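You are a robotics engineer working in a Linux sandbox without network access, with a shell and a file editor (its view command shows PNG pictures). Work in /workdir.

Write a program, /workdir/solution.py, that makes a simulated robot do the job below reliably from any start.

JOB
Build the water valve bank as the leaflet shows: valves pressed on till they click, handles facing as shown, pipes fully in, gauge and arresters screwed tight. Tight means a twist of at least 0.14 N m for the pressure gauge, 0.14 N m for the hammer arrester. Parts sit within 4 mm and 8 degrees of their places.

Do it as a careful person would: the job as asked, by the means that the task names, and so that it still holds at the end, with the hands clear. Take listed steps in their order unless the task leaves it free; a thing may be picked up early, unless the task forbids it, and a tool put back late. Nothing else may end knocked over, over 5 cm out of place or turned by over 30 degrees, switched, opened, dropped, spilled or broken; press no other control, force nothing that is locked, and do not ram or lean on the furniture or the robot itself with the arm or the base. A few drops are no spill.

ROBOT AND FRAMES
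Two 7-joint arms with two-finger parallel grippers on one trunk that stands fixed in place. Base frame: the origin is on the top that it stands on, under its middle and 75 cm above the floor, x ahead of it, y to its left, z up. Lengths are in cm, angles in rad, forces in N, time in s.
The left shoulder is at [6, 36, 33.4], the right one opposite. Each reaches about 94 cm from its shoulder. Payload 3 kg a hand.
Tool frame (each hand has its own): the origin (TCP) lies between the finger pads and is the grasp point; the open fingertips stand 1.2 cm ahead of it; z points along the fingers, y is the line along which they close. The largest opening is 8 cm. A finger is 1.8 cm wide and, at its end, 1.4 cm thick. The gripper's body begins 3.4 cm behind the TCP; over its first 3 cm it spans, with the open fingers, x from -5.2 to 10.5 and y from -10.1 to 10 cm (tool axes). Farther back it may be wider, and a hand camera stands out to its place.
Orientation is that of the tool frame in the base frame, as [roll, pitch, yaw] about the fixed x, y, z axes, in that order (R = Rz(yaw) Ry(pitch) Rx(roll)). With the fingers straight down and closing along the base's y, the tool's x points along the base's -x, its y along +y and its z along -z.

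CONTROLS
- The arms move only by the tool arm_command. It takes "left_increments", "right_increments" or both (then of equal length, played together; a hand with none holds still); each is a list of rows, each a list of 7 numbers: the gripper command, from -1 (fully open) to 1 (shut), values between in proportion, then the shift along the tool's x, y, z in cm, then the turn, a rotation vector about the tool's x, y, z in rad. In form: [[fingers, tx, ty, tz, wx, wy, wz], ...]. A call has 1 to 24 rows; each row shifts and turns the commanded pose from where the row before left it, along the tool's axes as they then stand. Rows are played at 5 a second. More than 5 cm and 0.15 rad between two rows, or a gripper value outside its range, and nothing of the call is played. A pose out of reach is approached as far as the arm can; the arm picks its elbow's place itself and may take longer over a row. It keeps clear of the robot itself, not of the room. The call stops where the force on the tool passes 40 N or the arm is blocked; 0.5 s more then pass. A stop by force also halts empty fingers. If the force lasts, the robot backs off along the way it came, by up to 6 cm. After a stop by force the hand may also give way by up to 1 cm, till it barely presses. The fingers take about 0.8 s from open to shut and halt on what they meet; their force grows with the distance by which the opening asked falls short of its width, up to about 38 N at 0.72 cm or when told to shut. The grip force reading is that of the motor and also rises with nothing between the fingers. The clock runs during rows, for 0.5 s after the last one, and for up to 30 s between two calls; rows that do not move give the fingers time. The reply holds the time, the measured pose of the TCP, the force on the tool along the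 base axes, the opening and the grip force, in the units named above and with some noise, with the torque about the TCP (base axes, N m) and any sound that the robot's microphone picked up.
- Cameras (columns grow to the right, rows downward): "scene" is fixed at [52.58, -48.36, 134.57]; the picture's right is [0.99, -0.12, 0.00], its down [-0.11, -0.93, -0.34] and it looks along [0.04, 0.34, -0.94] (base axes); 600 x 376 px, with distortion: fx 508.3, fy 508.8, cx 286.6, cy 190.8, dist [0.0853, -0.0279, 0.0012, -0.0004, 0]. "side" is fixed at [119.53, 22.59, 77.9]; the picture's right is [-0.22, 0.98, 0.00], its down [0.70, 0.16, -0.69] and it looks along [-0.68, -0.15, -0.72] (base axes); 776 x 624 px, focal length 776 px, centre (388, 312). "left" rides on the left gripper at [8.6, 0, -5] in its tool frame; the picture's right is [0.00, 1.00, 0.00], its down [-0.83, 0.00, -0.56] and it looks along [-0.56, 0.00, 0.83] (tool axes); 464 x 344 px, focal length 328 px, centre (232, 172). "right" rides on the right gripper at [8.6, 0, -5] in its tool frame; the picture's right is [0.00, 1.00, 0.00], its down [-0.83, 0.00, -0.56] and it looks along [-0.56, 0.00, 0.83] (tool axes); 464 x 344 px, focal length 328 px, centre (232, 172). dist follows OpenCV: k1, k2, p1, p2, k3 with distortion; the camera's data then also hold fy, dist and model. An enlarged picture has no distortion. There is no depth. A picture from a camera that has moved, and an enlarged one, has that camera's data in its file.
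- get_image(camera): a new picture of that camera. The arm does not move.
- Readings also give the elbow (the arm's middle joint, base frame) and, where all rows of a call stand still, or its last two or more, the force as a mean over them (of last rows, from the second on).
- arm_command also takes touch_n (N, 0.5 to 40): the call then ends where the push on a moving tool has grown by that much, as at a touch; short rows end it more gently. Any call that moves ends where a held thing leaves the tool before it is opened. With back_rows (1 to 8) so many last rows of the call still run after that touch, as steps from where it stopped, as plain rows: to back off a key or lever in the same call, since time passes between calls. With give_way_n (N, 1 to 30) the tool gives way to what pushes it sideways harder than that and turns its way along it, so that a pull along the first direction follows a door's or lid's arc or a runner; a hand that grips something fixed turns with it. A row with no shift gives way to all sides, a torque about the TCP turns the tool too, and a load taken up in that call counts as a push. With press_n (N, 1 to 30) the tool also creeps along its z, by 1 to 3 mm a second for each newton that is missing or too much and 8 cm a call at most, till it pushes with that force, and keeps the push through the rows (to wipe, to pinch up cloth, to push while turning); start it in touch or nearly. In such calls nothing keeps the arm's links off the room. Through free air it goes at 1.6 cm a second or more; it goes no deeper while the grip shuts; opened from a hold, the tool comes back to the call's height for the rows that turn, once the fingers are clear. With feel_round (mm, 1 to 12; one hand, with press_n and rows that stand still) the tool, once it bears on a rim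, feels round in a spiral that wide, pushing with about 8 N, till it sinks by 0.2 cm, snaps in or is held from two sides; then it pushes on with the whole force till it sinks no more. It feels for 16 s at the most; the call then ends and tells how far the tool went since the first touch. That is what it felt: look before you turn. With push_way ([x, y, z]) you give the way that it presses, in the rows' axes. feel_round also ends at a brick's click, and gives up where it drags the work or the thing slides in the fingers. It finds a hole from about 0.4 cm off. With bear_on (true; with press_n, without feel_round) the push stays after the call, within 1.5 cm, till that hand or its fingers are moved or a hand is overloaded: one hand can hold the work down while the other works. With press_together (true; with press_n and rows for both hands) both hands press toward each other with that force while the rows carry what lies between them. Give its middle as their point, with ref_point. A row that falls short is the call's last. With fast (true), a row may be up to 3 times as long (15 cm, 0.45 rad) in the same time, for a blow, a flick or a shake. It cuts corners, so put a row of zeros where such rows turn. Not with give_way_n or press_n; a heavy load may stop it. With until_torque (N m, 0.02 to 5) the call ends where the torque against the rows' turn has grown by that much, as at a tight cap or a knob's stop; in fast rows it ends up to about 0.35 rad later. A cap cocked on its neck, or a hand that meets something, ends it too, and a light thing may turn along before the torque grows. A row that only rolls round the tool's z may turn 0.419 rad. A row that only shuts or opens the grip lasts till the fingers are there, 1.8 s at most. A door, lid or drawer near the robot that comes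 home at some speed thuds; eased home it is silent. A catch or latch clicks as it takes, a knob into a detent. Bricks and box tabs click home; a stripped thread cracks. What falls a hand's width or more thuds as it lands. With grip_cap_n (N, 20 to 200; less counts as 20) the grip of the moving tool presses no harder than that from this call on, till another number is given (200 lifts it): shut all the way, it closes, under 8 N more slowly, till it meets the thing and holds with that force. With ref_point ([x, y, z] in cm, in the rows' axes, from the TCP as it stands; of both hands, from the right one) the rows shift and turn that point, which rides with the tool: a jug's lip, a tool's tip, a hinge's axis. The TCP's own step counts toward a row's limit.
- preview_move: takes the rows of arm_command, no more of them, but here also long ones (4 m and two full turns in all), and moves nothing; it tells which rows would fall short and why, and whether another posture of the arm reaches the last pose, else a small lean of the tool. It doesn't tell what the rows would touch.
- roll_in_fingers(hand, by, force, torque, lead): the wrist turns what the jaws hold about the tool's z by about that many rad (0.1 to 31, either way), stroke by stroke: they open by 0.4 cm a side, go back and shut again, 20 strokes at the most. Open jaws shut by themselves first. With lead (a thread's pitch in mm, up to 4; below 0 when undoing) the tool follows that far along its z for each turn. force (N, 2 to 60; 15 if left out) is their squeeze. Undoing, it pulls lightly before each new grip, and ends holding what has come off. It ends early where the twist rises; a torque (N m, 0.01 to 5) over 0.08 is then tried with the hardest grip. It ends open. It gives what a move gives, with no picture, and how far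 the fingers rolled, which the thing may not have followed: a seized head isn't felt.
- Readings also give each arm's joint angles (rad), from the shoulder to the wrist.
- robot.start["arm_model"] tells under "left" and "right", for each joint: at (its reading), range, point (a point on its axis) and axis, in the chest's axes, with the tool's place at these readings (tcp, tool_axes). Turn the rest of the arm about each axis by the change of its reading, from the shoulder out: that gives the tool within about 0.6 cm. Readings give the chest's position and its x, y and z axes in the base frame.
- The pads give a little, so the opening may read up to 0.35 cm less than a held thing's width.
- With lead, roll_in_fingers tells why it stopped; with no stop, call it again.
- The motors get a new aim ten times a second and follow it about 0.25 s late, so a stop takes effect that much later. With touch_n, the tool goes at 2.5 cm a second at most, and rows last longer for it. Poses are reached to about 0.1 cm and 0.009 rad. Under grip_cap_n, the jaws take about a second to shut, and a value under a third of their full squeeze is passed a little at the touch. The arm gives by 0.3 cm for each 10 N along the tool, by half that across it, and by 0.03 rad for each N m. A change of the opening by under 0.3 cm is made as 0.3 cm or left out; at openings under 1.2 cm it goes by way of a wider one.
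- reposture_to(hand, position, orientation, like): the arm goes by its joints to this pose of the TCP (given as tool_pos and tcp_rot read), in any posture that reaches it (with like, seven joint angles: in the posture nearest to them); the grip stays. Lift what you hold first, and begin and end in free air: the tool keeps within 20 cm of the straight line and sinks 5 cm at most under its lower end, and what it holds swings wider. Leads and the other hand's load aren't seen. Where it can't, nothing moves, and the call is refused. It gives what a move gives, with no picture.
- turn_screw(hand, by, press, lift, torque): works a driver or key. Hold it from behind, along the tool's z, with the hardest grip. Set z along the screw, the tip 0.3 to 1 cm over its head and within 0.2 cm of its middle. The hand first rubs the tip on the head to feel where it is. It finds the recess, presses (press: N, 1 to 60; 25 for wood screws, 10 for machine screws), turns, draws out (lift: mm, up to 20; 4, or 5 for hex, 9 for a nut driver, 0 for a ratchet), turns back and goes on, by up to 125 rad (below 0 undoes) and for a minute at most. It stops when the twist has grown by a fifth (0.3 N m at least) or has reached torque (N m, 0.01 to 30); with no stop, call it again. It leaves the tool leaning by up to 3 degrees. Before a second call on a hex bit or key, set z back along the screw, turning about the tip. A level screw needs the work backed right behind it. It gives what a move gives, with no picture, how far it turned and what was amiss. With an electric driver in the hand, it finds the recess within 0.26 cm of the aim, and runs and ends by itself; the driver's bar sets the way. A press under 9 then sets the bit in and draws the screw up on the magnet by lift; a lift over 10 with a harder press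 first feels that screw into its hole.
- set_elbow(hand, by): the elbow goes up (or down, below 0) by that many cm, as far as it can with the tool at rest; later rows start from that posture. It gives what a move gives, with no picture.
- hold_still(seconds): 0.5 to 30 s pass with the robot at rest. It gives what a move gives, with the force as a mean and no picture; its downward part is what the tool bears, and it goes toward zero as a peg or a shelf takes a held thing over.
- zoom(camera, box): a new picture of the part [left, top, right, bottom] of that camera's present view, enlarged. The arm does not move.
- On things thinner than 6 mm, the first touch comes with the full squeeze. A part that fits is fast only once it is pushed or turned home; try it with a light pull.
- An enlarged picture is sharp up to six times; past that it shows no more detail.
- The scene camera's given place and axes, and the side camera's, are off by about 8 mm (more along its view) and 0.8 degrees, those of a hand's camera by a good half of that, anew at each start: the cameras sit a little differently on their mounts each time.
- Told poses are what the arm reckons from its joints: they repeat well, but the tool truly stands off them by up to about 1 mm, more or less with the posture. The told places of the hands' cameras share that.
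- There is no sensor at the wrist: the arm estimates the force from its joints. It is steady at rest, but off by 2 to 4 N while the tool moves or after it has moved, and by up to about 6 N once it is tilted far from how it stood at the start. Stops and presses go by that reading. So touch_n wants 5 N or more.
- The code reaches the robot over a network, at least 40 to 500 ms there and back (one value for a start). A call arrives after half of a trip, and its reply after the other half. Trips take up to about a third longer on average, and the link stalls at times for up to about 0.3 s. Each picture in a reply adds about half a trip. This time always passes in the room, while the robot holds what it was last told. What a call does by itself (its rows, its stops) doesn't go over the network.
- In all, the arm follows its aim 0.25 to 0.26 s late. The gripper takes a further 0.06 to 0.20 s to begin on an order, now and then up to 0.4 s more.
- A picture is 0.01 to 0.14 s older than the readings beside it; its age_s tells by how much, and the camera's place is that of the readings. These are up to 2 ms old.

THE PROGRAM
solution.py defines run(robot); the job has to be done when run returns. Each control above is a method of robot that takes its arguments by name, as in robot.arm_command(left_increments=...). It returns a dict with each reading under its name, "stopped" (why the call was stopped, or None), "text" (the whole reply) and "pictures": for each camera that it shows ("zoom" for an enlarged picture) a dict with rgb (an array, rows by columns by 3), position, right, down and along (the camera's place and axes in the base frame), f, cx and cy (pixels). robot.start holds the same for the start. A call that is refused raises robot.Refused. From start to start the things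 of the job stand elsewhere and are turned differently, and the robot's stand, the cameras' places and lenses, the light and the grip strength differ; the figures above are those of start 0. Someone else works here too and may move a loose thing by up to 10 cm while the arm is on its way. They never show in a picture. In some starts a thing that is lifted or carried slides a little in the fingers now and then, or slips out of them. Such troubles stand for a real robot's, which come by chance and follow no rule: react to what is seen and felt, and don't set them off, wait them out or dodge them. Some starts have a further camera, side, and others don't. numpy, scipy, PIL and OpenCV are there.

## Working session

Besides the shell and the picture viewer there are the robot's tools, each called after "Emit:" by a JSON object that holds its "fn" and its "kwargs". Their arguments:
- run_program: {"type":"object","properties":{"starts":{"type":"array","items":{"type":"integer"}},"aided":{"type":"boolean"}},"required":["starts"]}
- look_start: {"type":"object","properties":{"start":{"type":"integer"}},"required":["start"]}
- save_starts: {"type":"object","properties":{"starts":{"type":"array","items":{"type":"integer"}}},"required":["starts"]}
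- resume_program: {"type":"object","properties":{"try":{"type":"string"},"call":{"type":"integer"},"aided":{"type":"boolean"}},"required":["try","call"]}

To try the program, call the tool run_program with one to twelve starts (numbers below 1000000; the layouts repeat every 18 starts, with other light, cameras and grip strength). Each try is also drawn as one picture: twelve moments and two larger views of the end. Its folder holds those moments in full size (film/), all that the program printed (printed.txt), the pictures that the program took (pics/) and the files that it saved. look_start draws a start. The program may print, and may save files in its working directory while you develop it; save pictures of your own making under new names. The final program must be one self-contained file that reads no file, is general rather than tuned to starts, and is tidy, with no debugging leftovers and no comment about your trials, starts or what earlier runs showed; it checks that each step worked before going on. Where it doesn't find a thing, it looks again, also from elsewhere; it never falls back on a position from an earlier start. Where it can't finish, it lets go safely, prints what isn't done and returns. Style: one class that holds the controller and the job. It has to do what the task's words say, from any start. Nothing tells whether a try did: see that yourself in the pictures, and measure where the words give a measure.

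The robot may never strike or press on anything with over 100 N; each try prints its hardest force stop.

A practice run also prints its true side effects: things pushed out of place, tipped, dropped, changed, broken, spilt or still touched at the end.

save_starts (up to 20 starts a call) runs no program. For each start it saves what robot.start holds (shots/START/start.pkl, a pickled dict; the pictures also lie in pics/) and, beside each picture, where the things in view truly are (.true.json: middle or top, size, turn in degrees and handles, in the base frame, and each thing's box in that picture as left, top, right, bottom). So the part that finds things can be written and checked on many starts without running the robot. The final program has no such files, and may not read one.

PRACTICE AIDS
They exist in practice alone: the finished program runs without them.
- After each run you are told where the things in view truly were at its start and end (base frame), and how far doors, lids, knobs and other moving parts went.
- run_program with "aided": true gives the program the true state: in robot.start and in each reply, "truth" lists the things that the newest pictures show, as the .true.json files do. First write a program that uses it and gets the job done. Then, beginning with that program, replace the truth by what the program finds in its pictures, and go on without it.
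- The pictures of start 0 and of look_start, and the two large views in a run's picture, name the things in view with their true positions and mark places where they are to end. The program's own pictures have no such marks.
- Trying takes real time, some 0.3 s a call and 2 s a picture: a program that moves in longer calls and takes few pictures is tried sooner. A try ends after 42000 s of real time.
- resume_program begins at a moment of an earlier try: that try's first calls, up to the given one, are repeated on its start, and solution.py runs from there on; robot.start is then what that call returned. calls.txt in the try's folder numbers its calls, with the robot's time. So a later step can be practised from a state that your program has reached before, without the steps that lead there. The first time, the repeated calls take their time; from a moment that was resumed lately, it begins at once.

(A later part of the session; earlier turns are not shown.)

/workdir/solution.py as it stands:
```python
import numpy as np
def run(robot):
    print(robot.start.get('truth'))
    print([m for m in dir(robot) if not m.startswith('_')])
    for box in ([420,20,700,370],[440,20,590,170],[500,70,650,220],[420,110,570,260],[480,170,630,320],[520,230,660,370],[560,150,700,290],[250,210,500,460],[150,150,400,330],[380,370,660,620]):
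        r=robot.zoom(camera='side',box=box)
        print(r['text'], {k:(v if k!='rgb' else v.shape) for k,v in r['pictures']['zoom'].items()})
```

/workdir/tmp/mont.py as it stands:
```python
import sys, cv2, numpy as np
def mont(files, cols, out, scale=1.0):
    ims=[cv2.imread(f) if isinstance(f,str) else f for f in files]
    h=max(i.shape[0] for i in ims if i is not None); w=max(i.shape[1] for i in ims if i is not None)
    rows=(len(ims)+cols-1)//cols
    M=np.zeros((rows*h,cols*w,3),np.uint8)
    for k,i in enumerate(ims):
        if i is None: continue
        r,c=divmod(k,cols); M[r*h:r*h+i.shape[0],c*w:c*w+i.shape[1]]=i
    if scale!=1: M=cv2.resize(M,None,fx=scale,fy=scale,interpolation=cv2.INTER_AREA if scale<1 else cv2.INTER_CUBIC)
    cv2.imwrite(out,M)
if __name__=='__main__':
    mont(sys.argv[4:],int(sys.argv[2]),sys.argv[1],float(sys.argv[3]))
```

View /workdir/tmp/m.png

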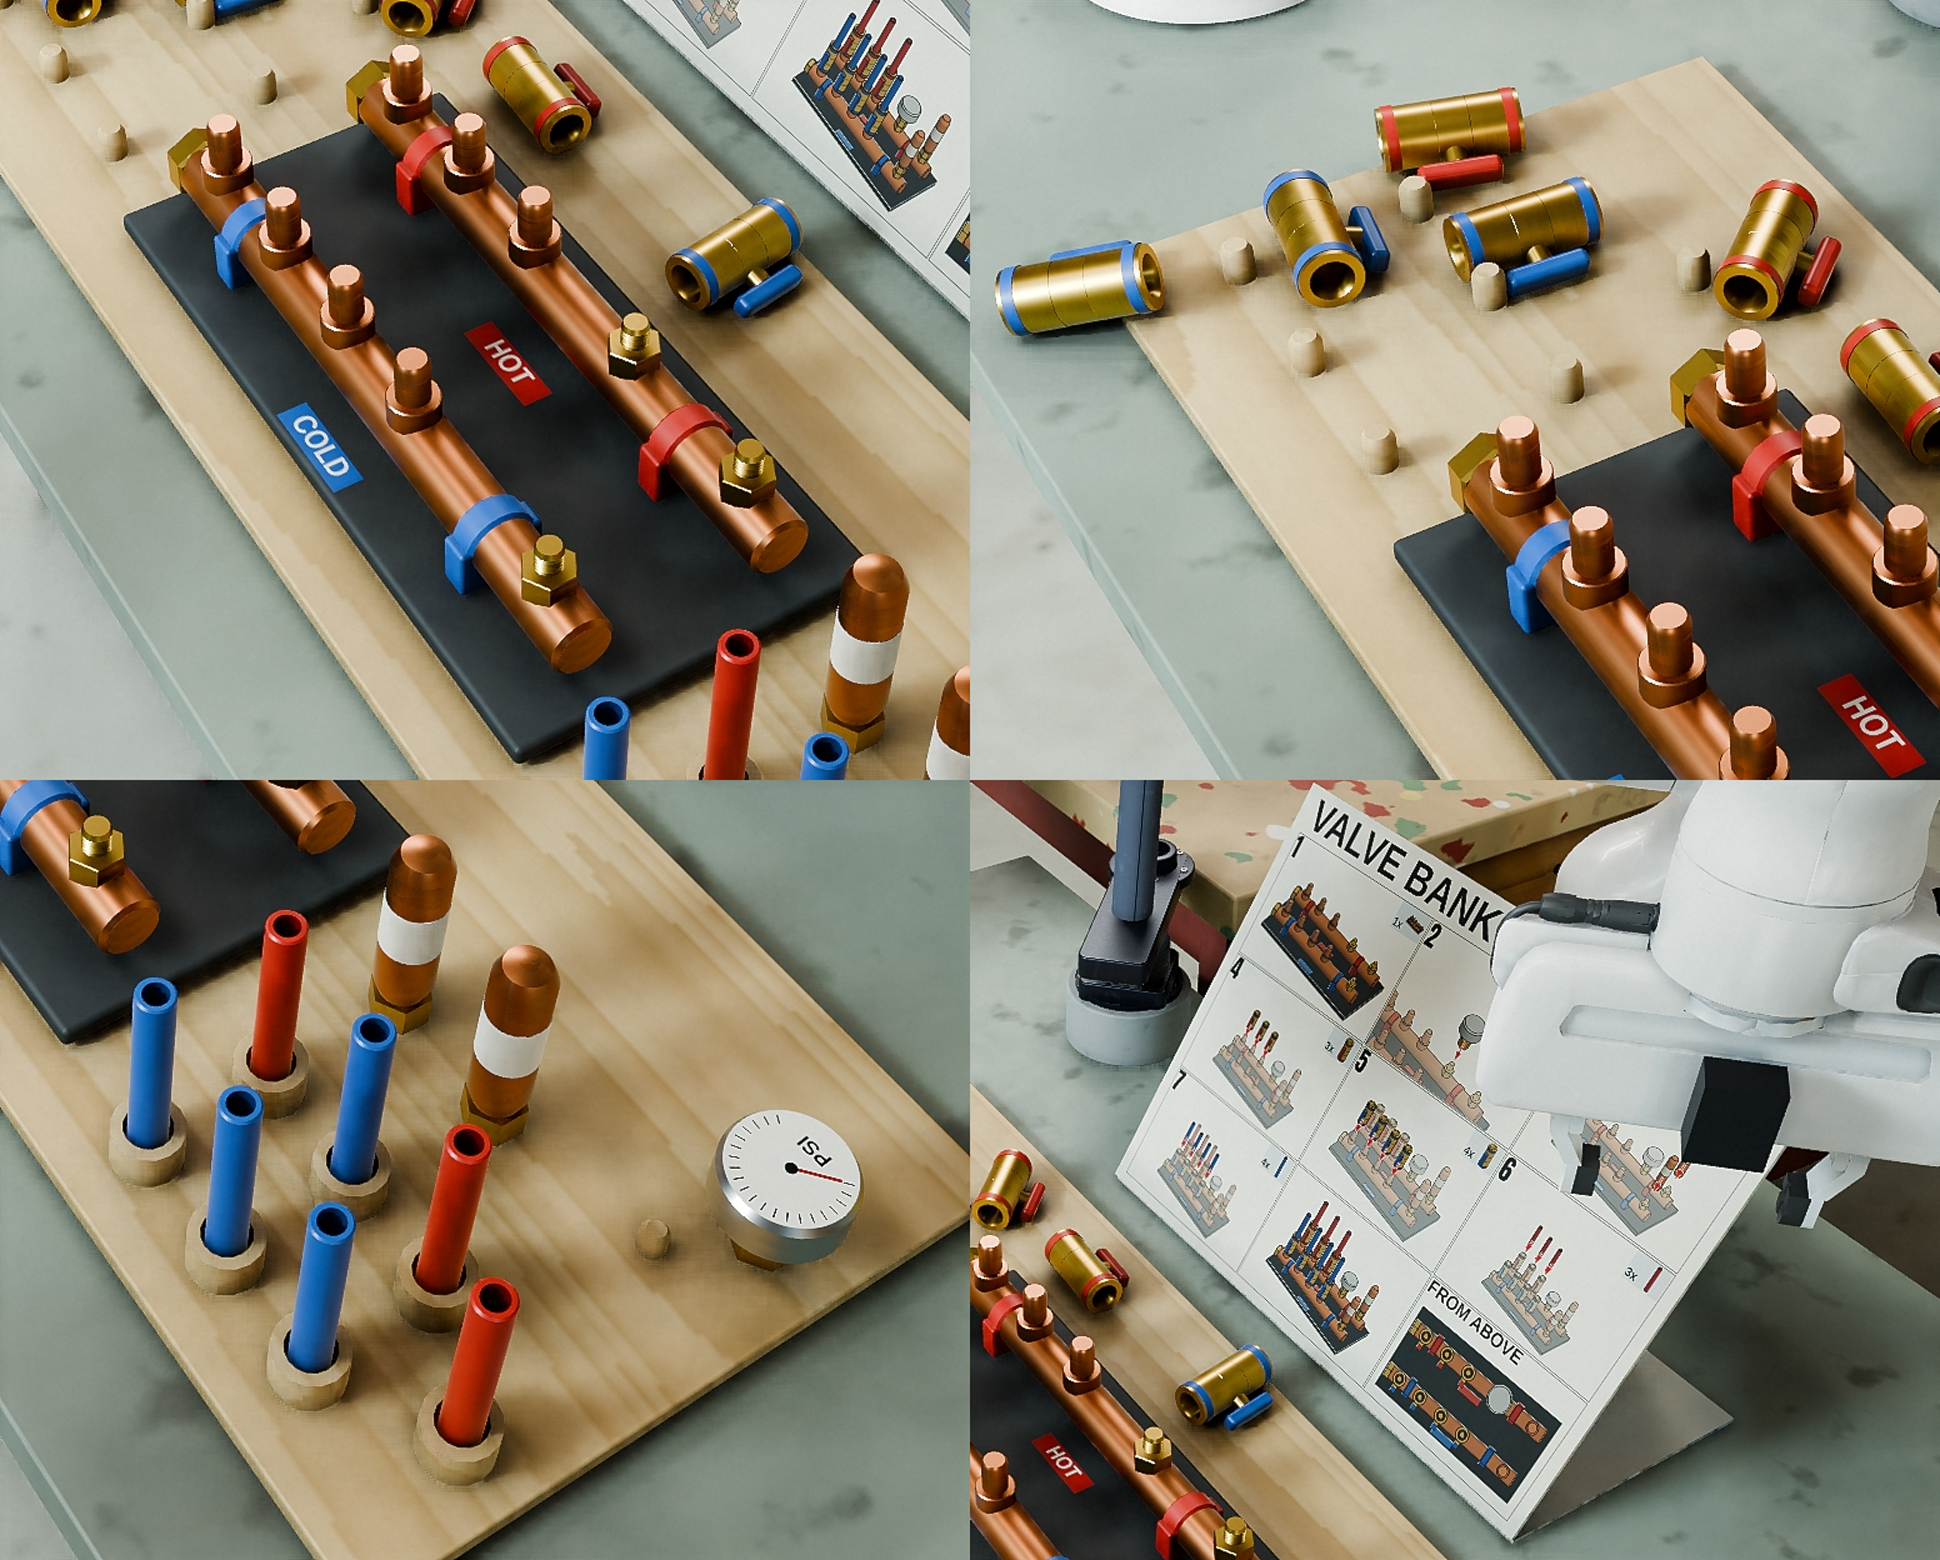

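```bash
cd /workdir; mkdir -p dev; cat > dev/base.py <<'E'
import math, pickle, time
import numpy as np, cv2
from scipy.spatial.transform import Rotation as Rot
def rotv(v): return Rot.from_rotvec(v).as_matrix()
def logr(R): return Rot.from_matrix(R).as_rotvec()
def unit(v):
    v=np.asarray(v,float); return v/np.linalg.norm(v)
def down(yaw):
    """tool pointing down, camera side (tool x) toward heading yaw"""
    c,s=math.cos(yaw),math.sin(yaw)
    return np.array([[c,s,0],[s,-c,0],[0,0,-1.]])
CAM_P=np.array([8.6,0,-5.]); CAM_R=np.array([[0,1,0],[-.8277,0,-.5612],[-.5612,0,.8277]]).T
class X:
    def __init__(s,robot):
        s.r=robot; s.st=dict(robot.start); s.g={'left':-1,'right':-1}; s.log=[]
    def pose(s,h):
        return np.array(s.st[h+'_tool_pos']),Rot.from_euler('xyz',s.st[h+'_tcp_rot']).as_matrix()
    def upd(s,r):
        s.st.update({k:v for k,v in r.items()}); return r
    def rows(s,h,p,R,step=4.5,turn=.14,frm=None):
        p0,R0=frm or s.pose(h); p=np.asarray(p,float)
        w=logr(R0.T@R); n=max(1,int(math.ceil(max(np.linalg.norm(p-p0)/step,np.linalg.norm(w)/turn))))
        rows=[];Rk=R0
        for k in range(n):
            rows.append([s.g[h]]+list(Rk.T@(p-p0)/n)+list(w/n)); Rk=Rk@rotv(w/n)
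        return [[float(x) for x in r] for r in rows]
    def go(s,h,p,R=None,step=4.5,turn=.14,verbose=False,**kw):
        if R is None: R=s.pose(h)[1]
        rows=s.rows(h,p,R,step,turn)
        for i in range(0,len(rows),24):
            r=s.upd(s.r.arm_command(**{h+'_increments':rows[i:i+24]},**kw))
            if verbose: print(r['text'],list(r['pictures']))
            if r['stopped']: print('STOP',r['stopped']); break
        q,Q=s.pose(h); print(h,'go',np.round(p,2),'err',np.round(q-p,2),np.round(logr(Q@R.T),3),'t',s.st['time'],'q',s.st[h+'_joint angles'],'F',s.st[h+'_force'])
        return r
    def grip(s,h,g,n=1,**kw):
        s.g[h]=g
        r=s.upd(s.r.arm_command(**{h+'_increments':[[g,0,0,0,0,0,0]]*n},**kw)); print(h,'grip',g,s.st[h+'_width'],s.st[h+'_grip_force'],r['stopped']); return r
    def shot(s,cam,box=None,tag=''):
        r=s.r.get_image(camera=cam) if box is None else s.r.zoom(camera=cam,box=box)
        p=list(r['pictures'].values())[0]
        s.log.append(dict(cam=cam,tag=tag,pic=p,st={k:v for k,v in s.st.items() if k not in('pictures','text')},truth=r.get('truth')))
        return p
    def aim(s,target,dist,yaw,pitch=0.):
        """tool pose whose camera looks at target; pitch = angle of the view from straight down"""
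        R=down(yaw)@rotv([0,0.5958-pitch,0])
        along=R@CAM_R[:,2]
        return np.asarray(target)-dist*along-R@CAM_P,R
    def save(s): pickle.dump(s.log,open('log.pkl','wb'))
E
cat > dev/e1.py <<'E'
def run(robot):
    x=X(robot)
    x.go('right',[35,-55,35],down(math.pi*.8),verbose=True)
    x.go('left',[55,50,40],down(math.pi),verbose=True)
    x.shot('scene'); x.shot('side')
    print(robot.preview_move(right_increments=[[-1,0,0,80,0,0,0]])['text'])
    c=np.array([52,2,5.])
    # leaflet from the right hand
    for tgt,d,yaw,pitch in [(c,35,math.pi,0.6),(c,35,math.pi*1.25,0.6),(c,35,math.pi*1.5,0.6),(c,35,math.pi*1.75,0.6)]:
        p,R=x.aim(tgt,d,yaw,pitch)
        x.go('right',p,R)
        x.shot('right')
        x.shot('right',[116,86,348,258])
    x.shot('side')
    x.save()
E
cat dev/base.py dev/e1.py > solution.py; python3 -c "
exec(open('dev/base.py').read())
x=X.__new__(X); print(x.aim([50,0,0],30,math.pi,0.5958)); p,R=x.aim([50,0,0],30,math.pi,0); print(p,R, R@CAM_R[:,2])"
```

```text
(array([4.1764000e+01, 1.0086191e-15, 1.9831000e+01]), array([[-1.0000000e+00,  1.2246468e-16,  0.0000000e+00],
       [ 1.2246468e-16,  1.0000000e+00,  0.0000000e+00],
       [ 0.0000000e+00,  0.0000000e+00, -1.0000000e+00]]))
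[ 5.43116482e+01 -5.28024615e-16  2.10359204e+01] [[-8.27699827e-01  1.22464680e-16 -5.61171094e-01]
 [ 1.01363994e-16  1.00000000e+00  6.87236384e-17]
 [ 5.61171094e-01  0.00000000e+00 -8.27699827e-01]] [ 2.38284515e-05 -2.91814368e-21 -1.00001636e+00]
```

Emit:
{"fn": "run_program", "kwargs": {"starts": [4]}}

```text
start 4: the program ran to its end; ended at 23 s after 18 calls; force stops 0; side effects: none; picture: runs/003_start4/film.png
truly, at the start (base frame, cm): blue pipe middle [73.0, 15.4, 5.9], turned 45.0 degrees; blue pipe middle [80.0, 22.5, 5.9], turned 45.0 degrees; blue pipe middle [72.7, 22.8, 5.9], turned 45.0 degrees; blue pipe middle [76.5, 19.0, 5.9], turned 45.0 degrees; red pipe middle [69.2, 19.2, 5.9], turned 45.0 degrees; red pipe middle [76.2, 26.3, 5.9], turned 45.0 degrees; red pipe middle [81.5, 27.7, 5.9], turned 45.0 degrees; blue valve middle [30.1, -28.1, 2.2], turned 48.0 degrees; blue valve middle [34.0, 10.2, 2.0], turned -174.0 degrees; blue valve middle [13.5, -15.4, 1.7], turned -173.0 degrees; blue valve middle [20.9, -10.9, 2.0], turned 16.0 degrees; red valve middle [28.6, -17.5, 2.0], turned -106.0 degrees; red valve middle [27.1, 4.8, 2.0], turned -90.0 degrees; red valve middle [26.8, -7.1, 3.9], turned 39.0 degrees; pressure gauge middle [72.3, 37.5, 3.3], turned -56.0 degrees; hammer arrester middle [64.5, 23.5, 5.8], turned 45.0 degrees
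truly, at the end (base frame, cm): blue pipe middle [73.0, 15.4, 5.9], turned 45.0 degrees; blue pipe middle [80.0, 22.5, 5.9], turned 45.0 degrees; blue pipe middle [72.7, 22.8, 5.9], turned 45.0 degrees; blue pipe middle [76.5, 19.0, 5.9], turned 45.0 degrees; red pipe middle [69.2, 19.2, 5.9], turned 45.0 degrees; red pipe middle [76.2, 26.3, 5.9], turned 45.0 degrees; red pipe middle [81.5, 27.7, 5.9], turned 45.0 degrees; blue valve middle [30.1, -28.1, 2.2], turned 48.0 degrees; blue valve middle [34.0, 10.2, 2.0], turned -174.0 degrees; blue valve middle [13.5, -15.4, 1.7], turned -173.0 degrees; blue valve middle [20.9, -10.9, 2.0], turned 16.0 degrees; red valve middle [28.6, -17.5, 2.0], turned -106.0 degrees; red valve middle [27.1, 4.8, 2.0], turned -90.0 degrees; red valve middle [26.8, -7.1, 3.9], turned 39.0 degrees; pressure gauge middle [72.3, 37.5, 3.3], turned -56.0 degrees; hammer arrester middle [64.5, 23.5, 5.8], turned 45.0 degrees
9, 1.4]
left_wrist_torque: [0.26, -0.31, 0.01]
left_width: 7.99
left_grip_force: 0.2
left_joint angles: [-0.087, -0.283, 0.014, 2.37, 0.003, 1.054, -0.077]
left_elbow: [5.07, 35.78, 66.11]
right_tool_pos: [35.03, -54.94, 34.94]
right_tcp_rot: [-3.14, -0.002, 2.515]
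right_force: [-0.2, -0.5, -0.8]
right_wrist_torque: [-0.03, -0.05, 0.07]
right_width: 7.99
right_grip_force: 0.0
right_joint angles: [-0.178, -0.695, -0.353, 2.628, -0.243, 1.189, 0.265]
right_elbow: [-8.61, -36.31, 62.6]
right joints allow a turn about the tool's z of: [2.967, -4.712]
chest position: [0.01, 0.0, 33.39]
chest axes: [[1.0, 0.0, 0.0], [0.0, 1.0, 0.0], [0.0, 0.0, 1.0]] []
right go [ 35 -55  35] err [ 0.03  0.06 -0.06] [-0.     0.003  0.002] t 3.6 q [-0.178, -0.695, -0.353, 2.628, -0.243, 1.189, 0.265] F [-0.2, -0.5, -0.8]
time: 5.2
left_tool_pos: [54.96, 49.98, 40.04]
left_tcp_rot: [3.141, 0.0, -3.141]
left_force: [-0.5, -2.9, 0.1]
left_wrist_torque: [0.21, -0.11, -0.05]
left_width: 7.99
left_grip_force: 0.1
left_joint angles: [-0.166, -0.159, -0.106, 2.072, -0.017, 1.229, -0.265]
left_elbow: [8.91, 37.41, 65.89]
right_tool_pos: [35.03, -54.93, 34.95]
right_tcp_rot: [-3.14, -0.002, 2.515]
right_force: [-0.2, -0.5, -0.7]
right_wrist_torque: [-0.03, -0.06, 0.07]
right_width: 7.99
right_grip_force: 0.2
right_joint angles: [-0.178, -0.695, -0.353, 2.628, -0.243, 1.189, 0.265]
right_elbow: [-8.61, -36.31, 62.6]
left joints allow a turn about the tool's z of: [3.316, -2.269]
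chest position: [0.01, 0.0, 33.39]
chest axes: [[1.0, 0.0, 0.0], [0.0, 1.0, 0.0], [0.0, 0.0, 1.0]] []
left go [55 50 40] err [-0.04 -0.02  0.04] [0.001 0.    0.001] t 5.2 q [-0.166, -0.159, -0.106, 2.072, -0.017, 1.229, -0.265] F [-0.5, -2.9, 0.1]
right hand would fall short: row 1 (row 1: joint 2 at its end (1 is at the shoulder); short by 5.8 cm and 0.0 rad; no clear posture reaches the last pose from here)
right go [40.86  2.   28.92] err [ 0.1  -0.17  0.1 ] [ 0.002 -0.001 -0.004] t 10.8 q [0.382, -0.058, 0.438, 2.246, 0.026, 0.942, 0.81] F [0.0, 0.1, -0.8]
right go [44.12 -5.88 28.92] err [ 0.05  0.05 -0.03] [ 0.    -0.002 -0.002] t 14.1 q [0.354, -0.14, 0.309, 2.342, 0.052, 0.927, -0.154] F [-0.3, 0.7, 0.5]
right go [52.   -9.14 28.92] err [-0.03  0.16  0.1 ] [-0.     0.004 -0.002] t 17.9 q [0.316, 0.003, 0.215, 2.178, 0.003, 0.962, -1.042] F [-1.8, -0.7, 0.2]
right go [59.88 -5.88 28.92] err [-0.02 -0.04 -0.03] [-0.002  0.     0.005] t 21.0 q [0.281, 0.253, 0.246, 1.857, -0.066, 1.042, -1.81] F [0.6, 0.3, 0.2]
```

```bash
cd /workdir/runs/003_start4/; ls . pics; cd pics; python3 /workdir/tmp/mont.py /workdir/tmp/m.png 4 1 $(ls *right.png *zoom.png | grep -v ^000); python3 /workdir/tmp/mont.py /workdir/tmp/m2.png 3 1 $(ls *side.png *scene.png | grep -v ^000)
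```

```text
.:
calls.txt
film
film.png
log.pkl
pics
printed.txt
solution.py

pics:
000_left.json
000_left.png
000_right.json
000_right.png
000_scene.json
000_scene.png
000_side.json
000_side.png
004_scene.json
004_scene.png
005_side.json
005_side.png
009_right.json
009_right.png
010_zoom.json
010_zoom.png
012_right.json
012_right.png
013_zoom.json
013_zoom.png
016_right.json
016_right.png
017_zoom.json
017_zoom.png
019_right.json
019_right.png
020_zoom.json
020_zoom.png
021_side.json
021_side.png
```

View /workdir/tmp/m.png

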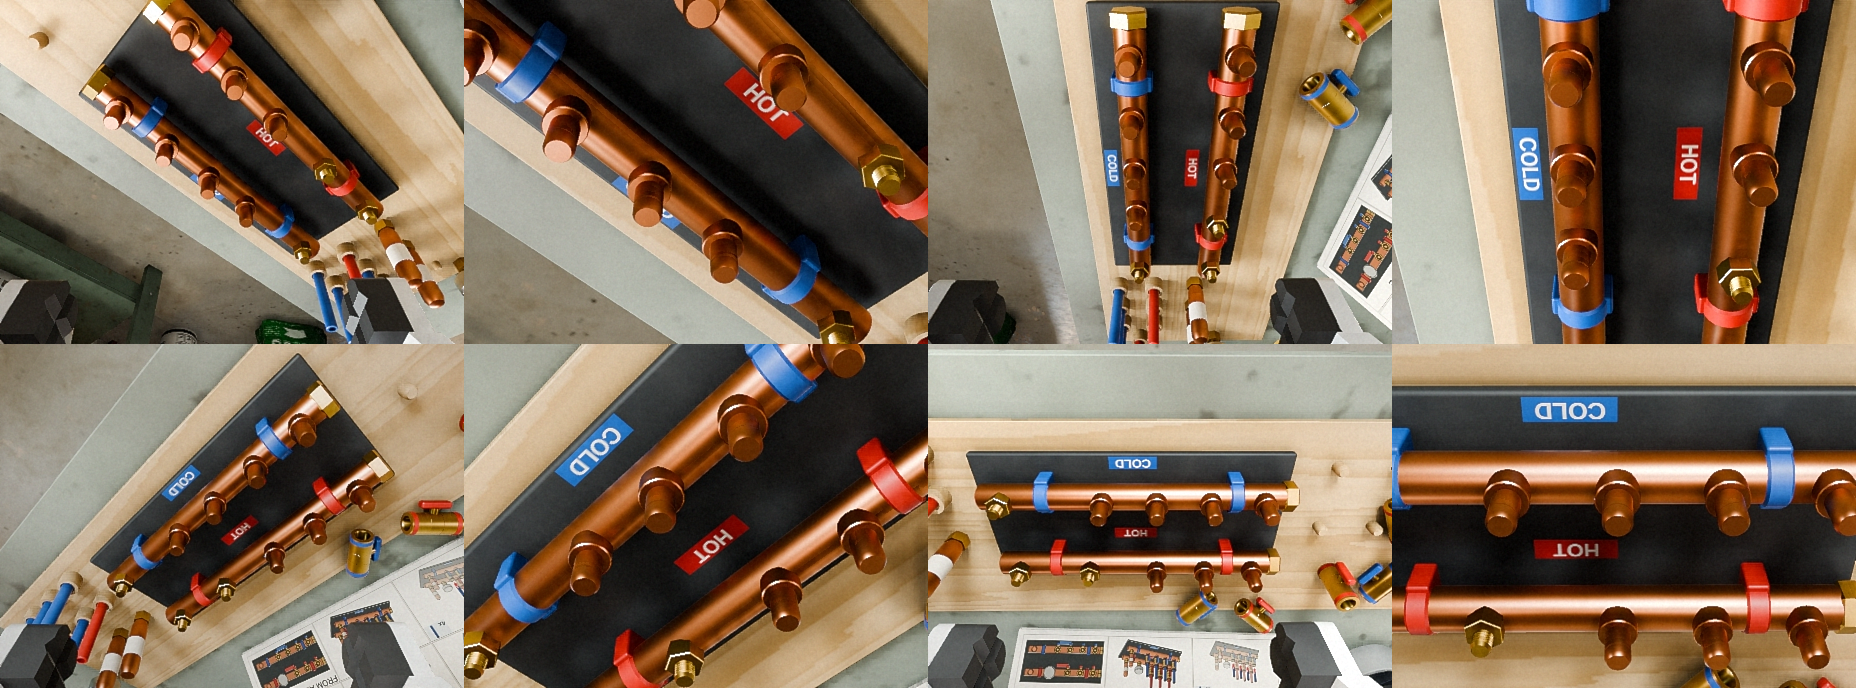

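View /workdir/tmp/m2.png

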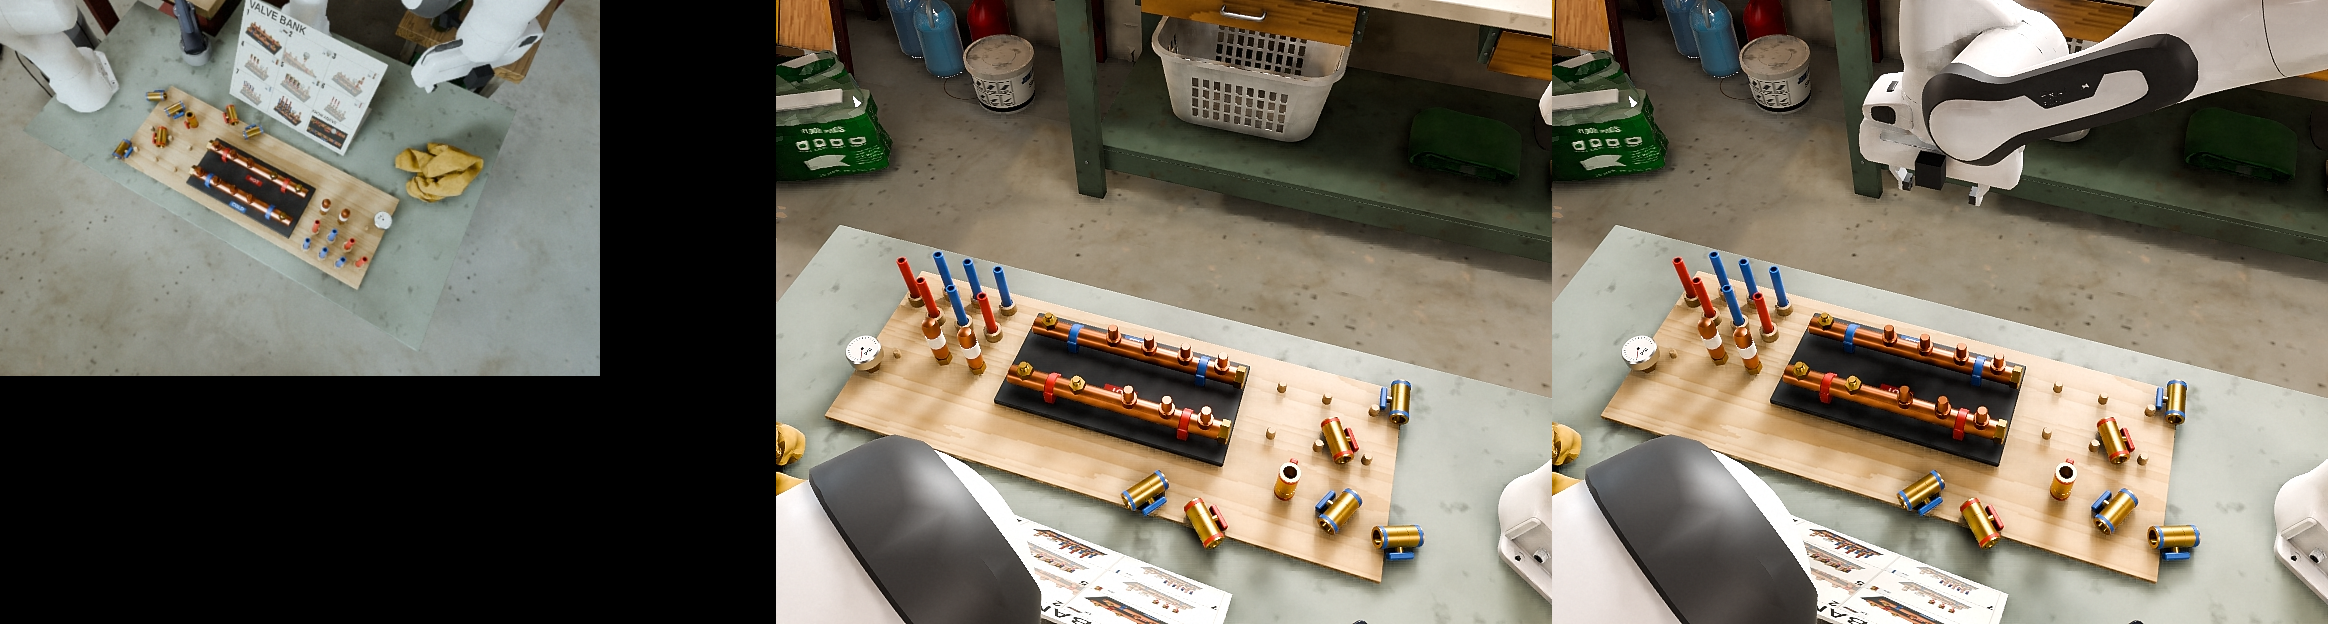

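```bash
cd /workdir; cat >> dev/base.py <<'E'
def proj(p,P):
    d=np.asarray(P,float)-p['position']; z=d@p['along']
    return np.stack([p['cx']+p['f']*(d@p['right'])/z,p['cy']+p['f']*(d@p['down'])/z],-1)
def zoomat(x,cam,P,k,tag=''):
    if cam in('left','right'):
        t,R=x.pose(cam); C=R@CAM_R
        p=dict(position=t+R@CAM_P,right=C[:,0],down=C[:,1],along=C[:,2],f=328.4,cx=232,cy=172); W,H=464,344
    else:
        p=x.r.start['pictures'][cam]; H,W=p['rgb'].shape[:2]
    u,v=proj(p,P); w,h=W/k/2,H/k/2
    u=min(max(u,w),W-w); v=min(max(v,h),H-h)
    return x.shot(cam,[float(u-w),float(v-h),float(u+w),float(v+h)],tag)
E
cat > dev/e2.py <<'E'
def run(robot):
    x=X(robot)
    x.go('left',[55,50,40],down(math.pi))
    # leaflet
    tgt=np.array([27,24,12.])
    p,R=x.aim(tgt,42,math.radians(305),1.05)
    x.go('right',p,R); x.shot('right',tag='leaf')
    for i in range(3):
        for j in range(3):
            x.shot('right',[60+i*110,10+j*85,60+i*110+130,10+j*85+96],tag='leaf')
    # standing valve
    tgt=np.array([26.8,-7.1,3.9])
    for yaw,pitch,d in [(300,1.0,28),(230,1.0,28),(300,0.0,30)]:
        p,R=x.aim(tgt,d,math.radians(yaw),pitch)
        x.go('right',x.pose('right')[0]*[1,1,0]+[0,0,30])
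        x.go('right',p*[1,1,0]+[0,0,30],R)
        x.go('right',p,R); zoomat(x,'right',tgt,3,'valve')
        zoomat(x,'right',[28.6,-17.5,2.0],3,'valve')
    x.save()
E
cat dev/base.py dev/e2.py > solution.py
```

```text
(no output)
```

Emit:
{"fn": "run_program", "kwargs": {"starts": [4]}}

```text
start 4: the program ran to its end; ended at 29 s after 27 calls; force stops 0; side effects: none; picture: runs/004_start4/film.png
truly, at the start (base frame, cm): blue pipe middle [73.0, 15.4, 5.9], turned 45.0 degrees; blue pipe middle [80.0, 22.5, 5.9], turned 45.0 degrees; blue pipe middle [72.7, 22.8, 5.9], turned 45.0 degrees; blue pipe middle [76.5, 19.0, 5.9], turned 45.0 degrees; red pipe middle [69.2, 19.2, 5.9], turned 45.0 degrees; red pipe middle [76.2, 26.3, 5.9], turned 45.0 degrees; red pipe middle [81.5, 27.7, 5.9], turned 45.0 degrees; blue valve middle [30.1, -28.1, 2.2], turned 48.0 degrees; blue valve middle [34.0, 10.2, 2.0], turned -174.0 degrees; blue valve middle [13.5, -15.4, 1.7], turned -173.0 degrees; blue valve middle [20.9, -10.9, 2.0], turned 16.0 degrees; red valve middle [28.6, -17.5, 2.0], turned -106.0 degrees; red valve middle [27.1, 4.8, 2.0], turned -90.0 degrees; red valve middle [26.8, -7.1, 3.9], turned 39.0 degrees; pressure gauge middle [72.3, 37.5, 3.3], turned -56.0 degrees; hammer arrester middle [64.5, 23.5, 5.8], turned 45.0 degrees
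truly, at the end (base frame, cm): blue pipe middle [73.0, 15.4, 5.9], turned 45.0 degrees; blue pipe middle [80.0, 22.5, 5.9], turned 45.0 degrees; blue pipe middle [72.7, 22.8, 5.9], turned 45.0 degrees; blue pipe middle [76.5, 19.0, 5.9], turned 45.0 degrees; red pipe middle [69.2, 19.2, 5.9], turned 45.0 degrees; red pipe middle [76.2, 26.3, 5.9], turned 45.0 degrees; red pipe middle [81.5, 27.7, 5.9], turned 45.0 degrees; blue valve middle [30.1, -28.1, 2.2], turned 48.0 degrees; blue valve middle [34.0, 10.2, 2.0], turned -174.0 degrees; blue valve middle [13.5, -15.4, 1.7], turned -173.0 degrees; blue valve middle [20.9, -10.9, 2.0], turned 16.0 degrees; red valve middle [28.6, -17.5, 2.0], turned -106.0 degrees; red valve middle [27.1, 4.8, 2.0], turned -90.0 degrees; red valve middle [26.8, -7.1, 3.9], turned 39.0 degrees; pressure gauge middle [72.3, 37.5, 3.3], turned -56.0 degrees; hammer arrester middle [64.5, 23.5, 5.8], turned 45.0 degrees
left go [55 50 40] err [ 0.    0.05 -0.05] [0.001 0.    0.001] t 1.5 q [-0.166, -0.157, -0.106, 2.072, -0.017, 1.227, -0.265] F [-0.2, -2.8, 0.1]
right go [42.21  2.28 32.18] err [-0.05  0.04  0.01] [ 0.001 -0.001  0.006] t 5.5 q [0.579, -0.059, 0.105, 2.201, 0.541, 1.037, -1.792] F [-1.0, 0.5, -1.0]
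right go [42.16  2.32 30.  ] err [ 0.01 -0.07 -0.03] [-0.     0.003 -0.004] t 11.8 q [0.581, -0.031, 0.108, 2.227, 0.557, 0.988, -1.817] F [-0.9, -0.6, -2.3]
right go [ 33.64 -18.95  30.  ] err [-0.1   0.01 -0.02] [ 0.008 -0.004 -0.001] t 13.8 q [0.41, -0.649, -0.052, 2.78, 0.419, 1.107, -1.932] F [-1.0, 0.6, -0.4]
right go [ 33.64 -18.95  17.81] err [ 0.03 -0.09 -0.03] [-0.014  0.003  0.   ] t 15.5 q [0.494, -0.349, -0.082, 2.896, 0.562, 0.73, -2.124] F [-1.6, 1.4, -0.5]
right go [ 33.67 -19.04  30.  ] err [-0.04 -0.05  0.08] [ 0.003 -0.005 -0.002] t 18.0 q [0.421, -0.646, -0.065, 2.772, 0.393, 1.114, -1.913] F [-1.3, 0.4, -0.7]
right go [ 18.   -17.59  30.  ] err [ 6.44 -0.55  0.1 ] [-0.005  0.009  0.489] t 20.1 q [-0.38, -1.721, 0.747, 3.032, 1.169, 1.826, -1.566] F [-1.5, 0.1, -0.4]
right go [ 18.   -17.59  17.81] err [ 6.42 -0.53 12.31] [-0.002  0.01   0.493] t 21.2 q [-0.382, -1.717, 0.745, 3.032, 1.169, 1.827, -1.571] F [-1.7, 0.1, -0.3]
right go [ 24.42 -18.12  30.  ] err [0.01 0.01 0.  ] [0. 0. 0.] t 23.3 q [-0.379, -1.717, 0.749, 3.033, 1.173, 1.826, -1.571] F [-1.8, 0.5, -0.5]
right go [24.64 -3.37 30.  ] err [ 0.01 -4.93 -0.07] [ 0.333  0.056 -0.225] t 25.6 q [-0.222, -1.386, 1.11, 2.613, 0.815, 1.545, -1.6] F [0.9, -0.7, -0.5]
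right go [24.64 -3.37 24.94] err [-0.02  0.08  0.01] [-0.003  0.002 -0.004] t 27.7 q [-0.162, -0.848, 1.361, 2.484, 0.311, 1.234, -1.281] F [1.1, -2.0, 1.1]
```

```bash
cd /workdir/runs/004_start4/pics; python3 /workdir/tmp/mont.py /workdir/tmp/m.png 4 1 $(ls *right.png *zoom.png | grep -v ^000)
```

```text
(no output)
```

View /workdir/tmp/m.png

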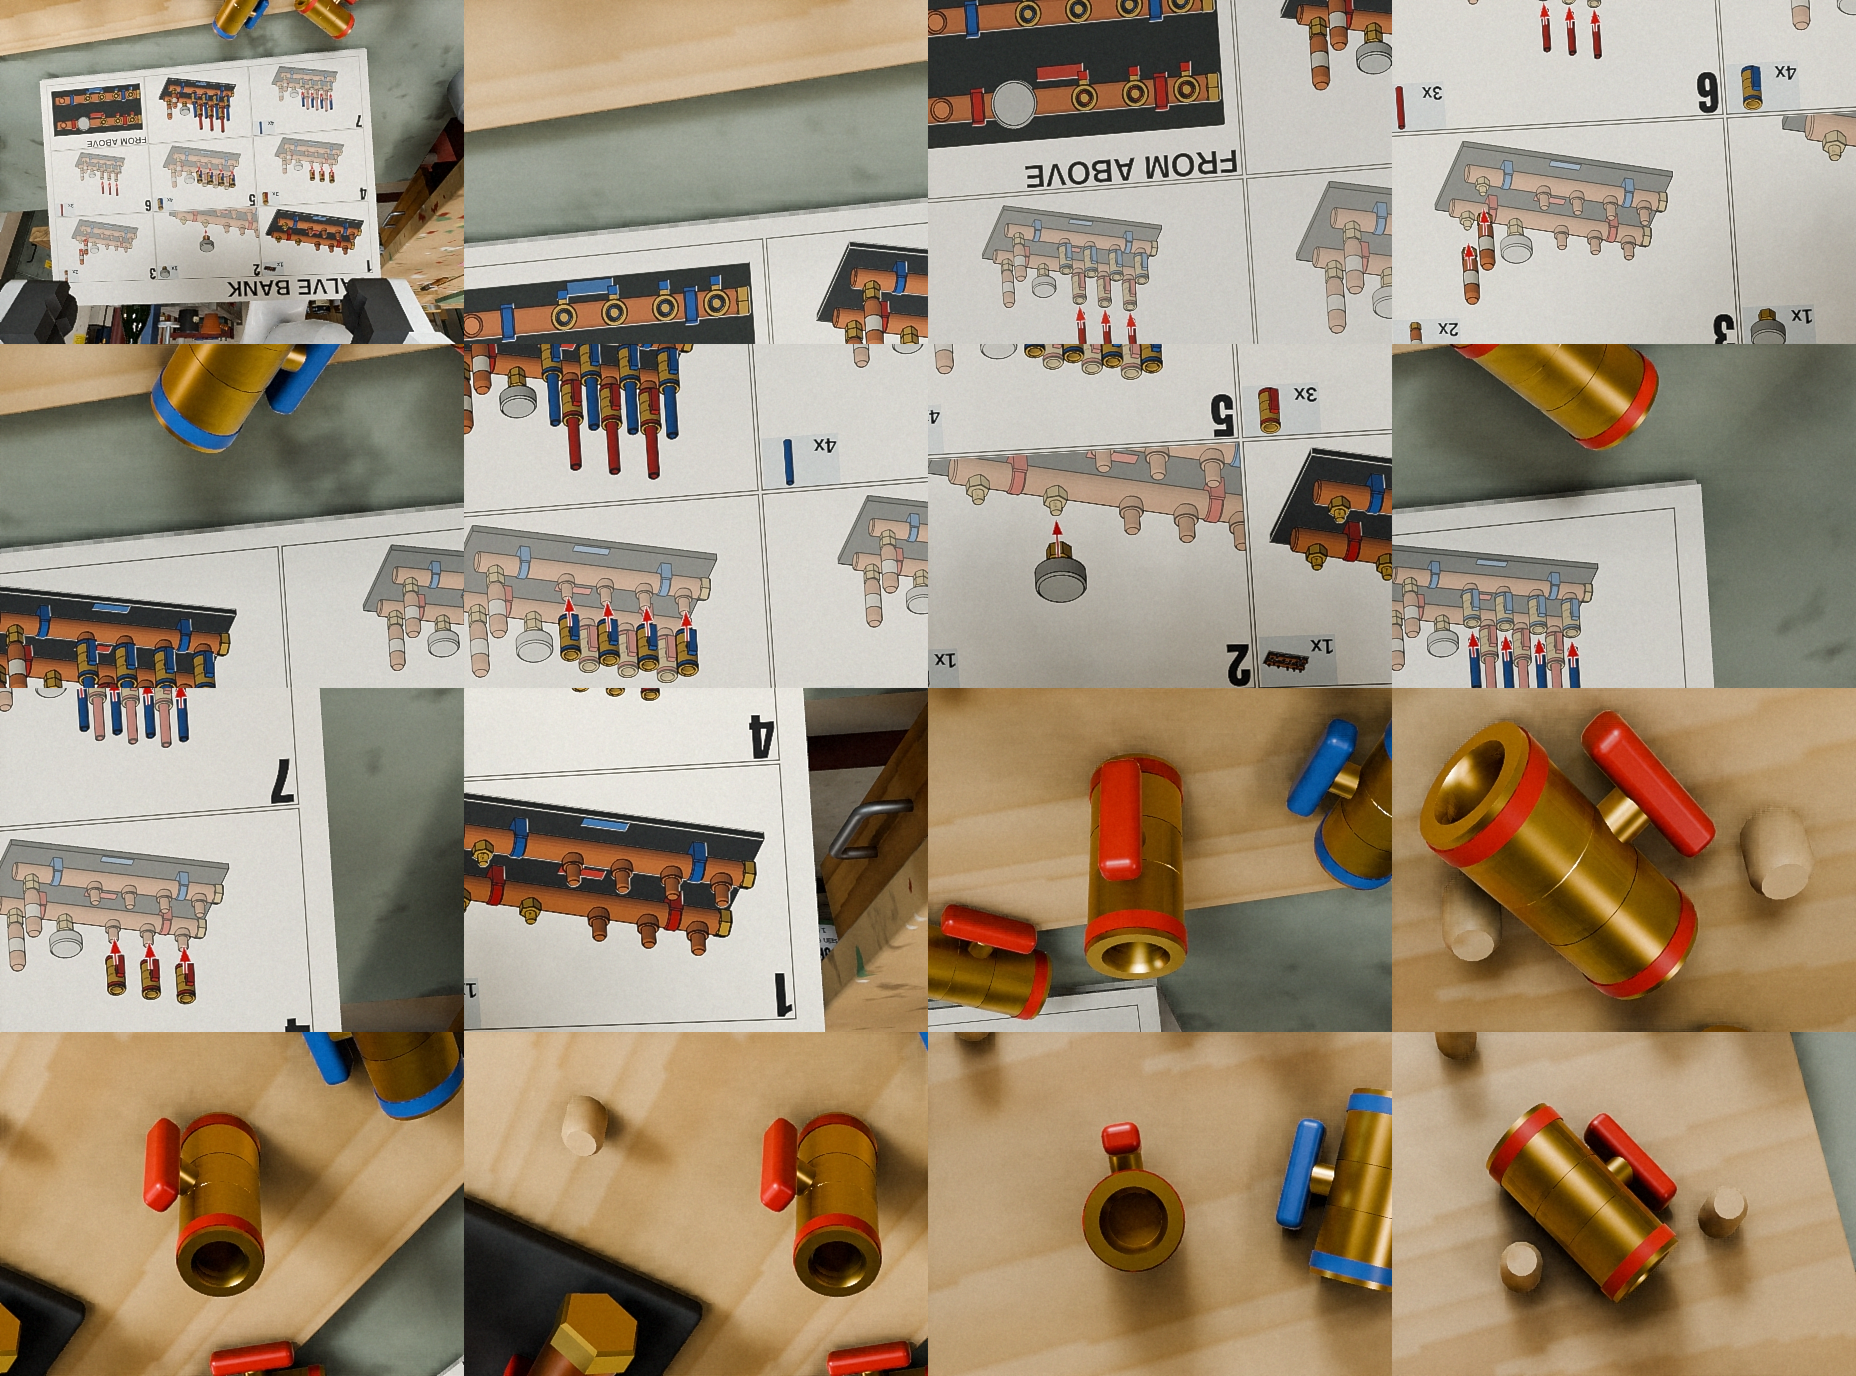

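```bash
cd /workdir; cat > dev/e3.py <<'E'
def B(u,v,z):
    c=math.sqrt(.5); return np.array([c*(u-v),c*(u+v),z])
def run(robot):
    x=X(robot)
    x.go('left',[45,55,40],down(math.pi))
    def view(h,tgt,d,yaw,pitch,tag,zs=(),safe=30):
        p,R=x.aim(tgt,d,math.radians(yaw),pitch)
        x.go(h,x.pose(h)[0]*[1,1,0]+[0,0,max(safe,x.pose(h)[0][2])])
        x.go(h,p*[1,1,0]+[0,0,max(safe,p[2])],R)
        x.go(h,p,R); x.r.hold_still(seconds=0.5); x.shot(h,tag=tag)
        for P,k in zs: zoomat(x,h,P,k,tag)
    for u in (28,38,48):
        view('right',B(u,-35,5),32,315,0.0,'top',[(B(u,-39,5),2.5),(B(u,-30,5),2.5)])
    for u in (28,38,48,64):
        view('right',B(u,-38,5.5),26,315,1.45,'front',[(B(u-5,-39,5),2.5),(B(u+5,-39,5),2.5)])
    x.go('right',x.pose('right')[0]*[1,1,0]+[0,0,35]); x.go('right',[45,-45,35],down(math.pi))
    x.shot('scene'); x.shot('side')
    view('left',B(70,-33,5),32,135,0.0,'top',[(B(65,-38,5),2.5),(B(65,-29,5),2.5),([72.3,37.5,3.3],3)],35)
    view('left',B(70,-29,5),27,150,1.0,'back',[(B(62.2,-29,5),2.),([72.3,37.5,3.3],3)],35)
    view('left',B(72,-27,4),24,75,1.4,'end',[(B(67,-29,5),2.),([72.3,37.5,3.3],3)],35)
    x.save()
E
cat dev/base.py dev/e3.py > solution.py
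```

```text
(no output)
```

Emit:
{"fn": "run_program", "kwargs": {"starts": [4]}}

```text
start 4: the program ran to its end; ended at 91 s after 76 calls; force stops 0; side effects: none; picture: runs/005_start4/film.png
truly, at the start (base frame, cm): blue pipe middle [73.0, 15.4, 5.9], turned 45.0 degrees; blue pipe middle [80.0, 22.5, 5.9], turned 45.0 degrees; blue pipe middle [72.7, 22.8, 5.9], turned 45.0 degrees; blue pipe middle [76.5, 19.0, 5.9], turned 45.0 degrees; red pipe middle [69.2, 19.2, 5.9], turned 45.0 degrees; red pipe middle [76.2, 26.3, 5.9], turned 45.0 degrees; red pipe middle [81.5, 27.7, 5.9], turned 45.0 degrees; blue valve middle [30.1, -28.1, 2.2], turned 48.0 degrees; blue valve middle [34.0, 10.2, 2.0], turned -174.0 degrees; blue valve middle [13.5, -15.4, 1.7], turned -173.0 degrees; blue valve middle [20.9, -10.9, 2.0], turned 16.0 degrees; red valve middle [28.6, -17.5, 2.0], turned -106.0 degrees; red valve middle [27.1, 4.8, 2.0], turned -90.0 degrees; red valve middle [26.8, -7.1, 3.9], turned 39.0 degrees; pressure gauge middle [72.3, 37.5, 3.3], turned -56.0 degrees; hammer arrester middle [64.5, 23.5, 5.8], turned 45.0 degrees
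truly, at the end (base frame, cm): blue pipe middle [73.0, 15.4, 5.9], turned 45.0 degrees; blue pipe middle [80.0, 22.5, 5.9], turned 45.0 degrees; blue pipe middle [72.7, 22.8, 5.9], turned 45.0 degrees; blue pipe middle [76.5, 19.0, 5.9], turned 45.0 degrees; red pipe middle [69.2, 19.2, 5.9], turned 45.0 degrees; red pipe middle [76.2, 26.3, 5.9], turned 45.0 degrees; red pipe middle [81.5, 27.7, 5.9], turned 45.0 degrees; blue valve middle [30.1, -28.1, 2.2], turned 48.0 degrees; blue valve middle [34.0, 10.2, 2.0], turned -174.0 degrees; blue valve middle [13.5, -15.4, 1.7], turned -173.0 degrees; blue valve middle [20.9, -10.9, 2.0], turned 16.0 degrees; red valve middle [28.6, -17.5, 2.0], turned -106.0 degrees; red valve middle [27.1, 4.8, 2.0], turned -90.0 degrees; red valve middle [26.8, -7.1, 3.9], turned 39.0 degrees; pressure gauge middle [72.3, 37.5, 3.3], turned -56.0 degrees; hammer arrester middle [64.5, 23.5, 5.8], turned 45.0 degrees
2.159] F [-1.5, -1.7, -1.3]
right go [72.4  -4.52 30.  ] err [-0.95 -0.97  0.03] [ 0.001  0.    -0.004] t 44.8 q [0.113, 1.166, 0.408, 0.457, 0.415, 1.923, -1.923] F [-2.5, -1.7, -1.3]
right go [72.4  -4.52 11.83] err [-0.17 -0.    0.01] [ 0.003 -0.007  0.   ] t 47.0 q [0.15, 1.391, 0.356, 0.478, 0.384, 1.723, -2.091] F [-3.4, -0.8, 0.7]
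right go [72.23 -4.52 30.  ] err [ 0.02  0.07 -8.52] [-0.     0.002  0.002] t 51.7 q [0.063, 1.293, 0.658, 0.501, 0.147, 1.796, -1.958] F [-0.9, -0.8, -2.1]
right go [83.72  6.79 30.  ] err [-11.46 -11.22  -8.48] [ 0.001 -0.007  0.002] t 52.8 q [0.07, 1.302, 0.656, 0.482, 0.147, 1.805, -1.955] F [-1.1, -0.7, -1.5]
right go [83.72  6.79 11.83] err [-11.46 -11.12   9.55] [ 0.002 -0.006  0.002] t 53.8 q [0.072, 1.306, 0.658, 0.475, 0.145, 1.805, -1.955] F [-2.0, -0.2, -0.8]
right go [72.26 -4.33 35.  ] err [ -0.2   -0.08 -10.13] [-0.002 -0.004 -0.002] t 58.0 q [0.014, 1.265, 0.815, 0.534, 0.026, 1.806, -1.897] F [-1.7, -0.5, -0.6]
right go [ 45 -45  35] err [-0.16  0.1  -0.1 ] [ 0.006  0.004 -0.004] t 62.9 q [-1.066, -0.648, 0.738, 2.478, 0.45, 1.216, -0.604] F [-0.4, 0.1, 0.1]
left go [45.02 54.96 39.99] err [-0.01  0.01  0.  ] [0. 0. 0.] t 65.0 q [-0.225, -0.398, -0.201, 2.3, -0.082, 1.232, -0.382] F [-1.2, -1.9, 1.7]
left go [75.88 23.11 35.  ] err [-3.58  3.46  0.45] [-0.027 -0.063  0.084] t 68.0 q [0.23, 0.995, 0.028, 0.443, -0.318, 2.159, -0.56] F [-2.2, -3.8, -0.3]
left go [75.88 23.11 28.04] err [-3.52  3.36  7.08] [-0.028 -0.061  0.076] t 69.4 q [0.232, 0.998, 0.03, 0.447, -0.321, 2.154, -0.564] F [-2.0, -2.9, 2.1]
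left go [72.36 26.47 35.12] err [0.   0.01 0.01] [0.001 0.001 0.002] t 73.8 q [0.232, 0.997, 0.03, 0.447, -0.321, 2.154, -0.564] F [-2.1, -2.9, 1.9]
left go [58.88 35.41 35.  ] err [-0.04  0.03  0.02] [ 0.003 -0.003  0.002] t 76.5 q [-0.15, -0.222, 0.122, 2.377, 0.377, 0.665, -0.81] F [1.4, -2.3, 1.7]
left go [58.88 35.41 18.37] err [ 0.   -0.02 -0.03] [-0.002  0.     0.001] t 78.1 q [-0.089, 0.103, 0.136, 2.475, 0.709, 0.264, -1.14] F [1.4, -2.2, 1.2]
left go [58.88 35.39 35.  ] err [-0.03  0.01  0.07] [0.001 0.002 0.   ] t 82.8 q [-0.119, -0.218, 0.091, 2.374, 0.37, 0.672, -0.805] F [0.2, -1.4, 0.5]
left go [73.65 45.42 35.  ] err [ 0.03 -0.08 -0.12] [-0.003  0.003 -0.003] t 85.8 q [-0.342, 0.791, -0.003, 0.922, 0.675, 1.888, -2.114] F [1.2, -1.8, -3.2]
left go [73.65 45.42 10.8 ] err [0.08 0.08 0.12] [-0.004 -0.    -0.004] t 87.9 q [-0.332, 1.007, 0.017, 1.127, 0.634, 1.534, -2.356] F [0.5, -2.9, -1.9]
```

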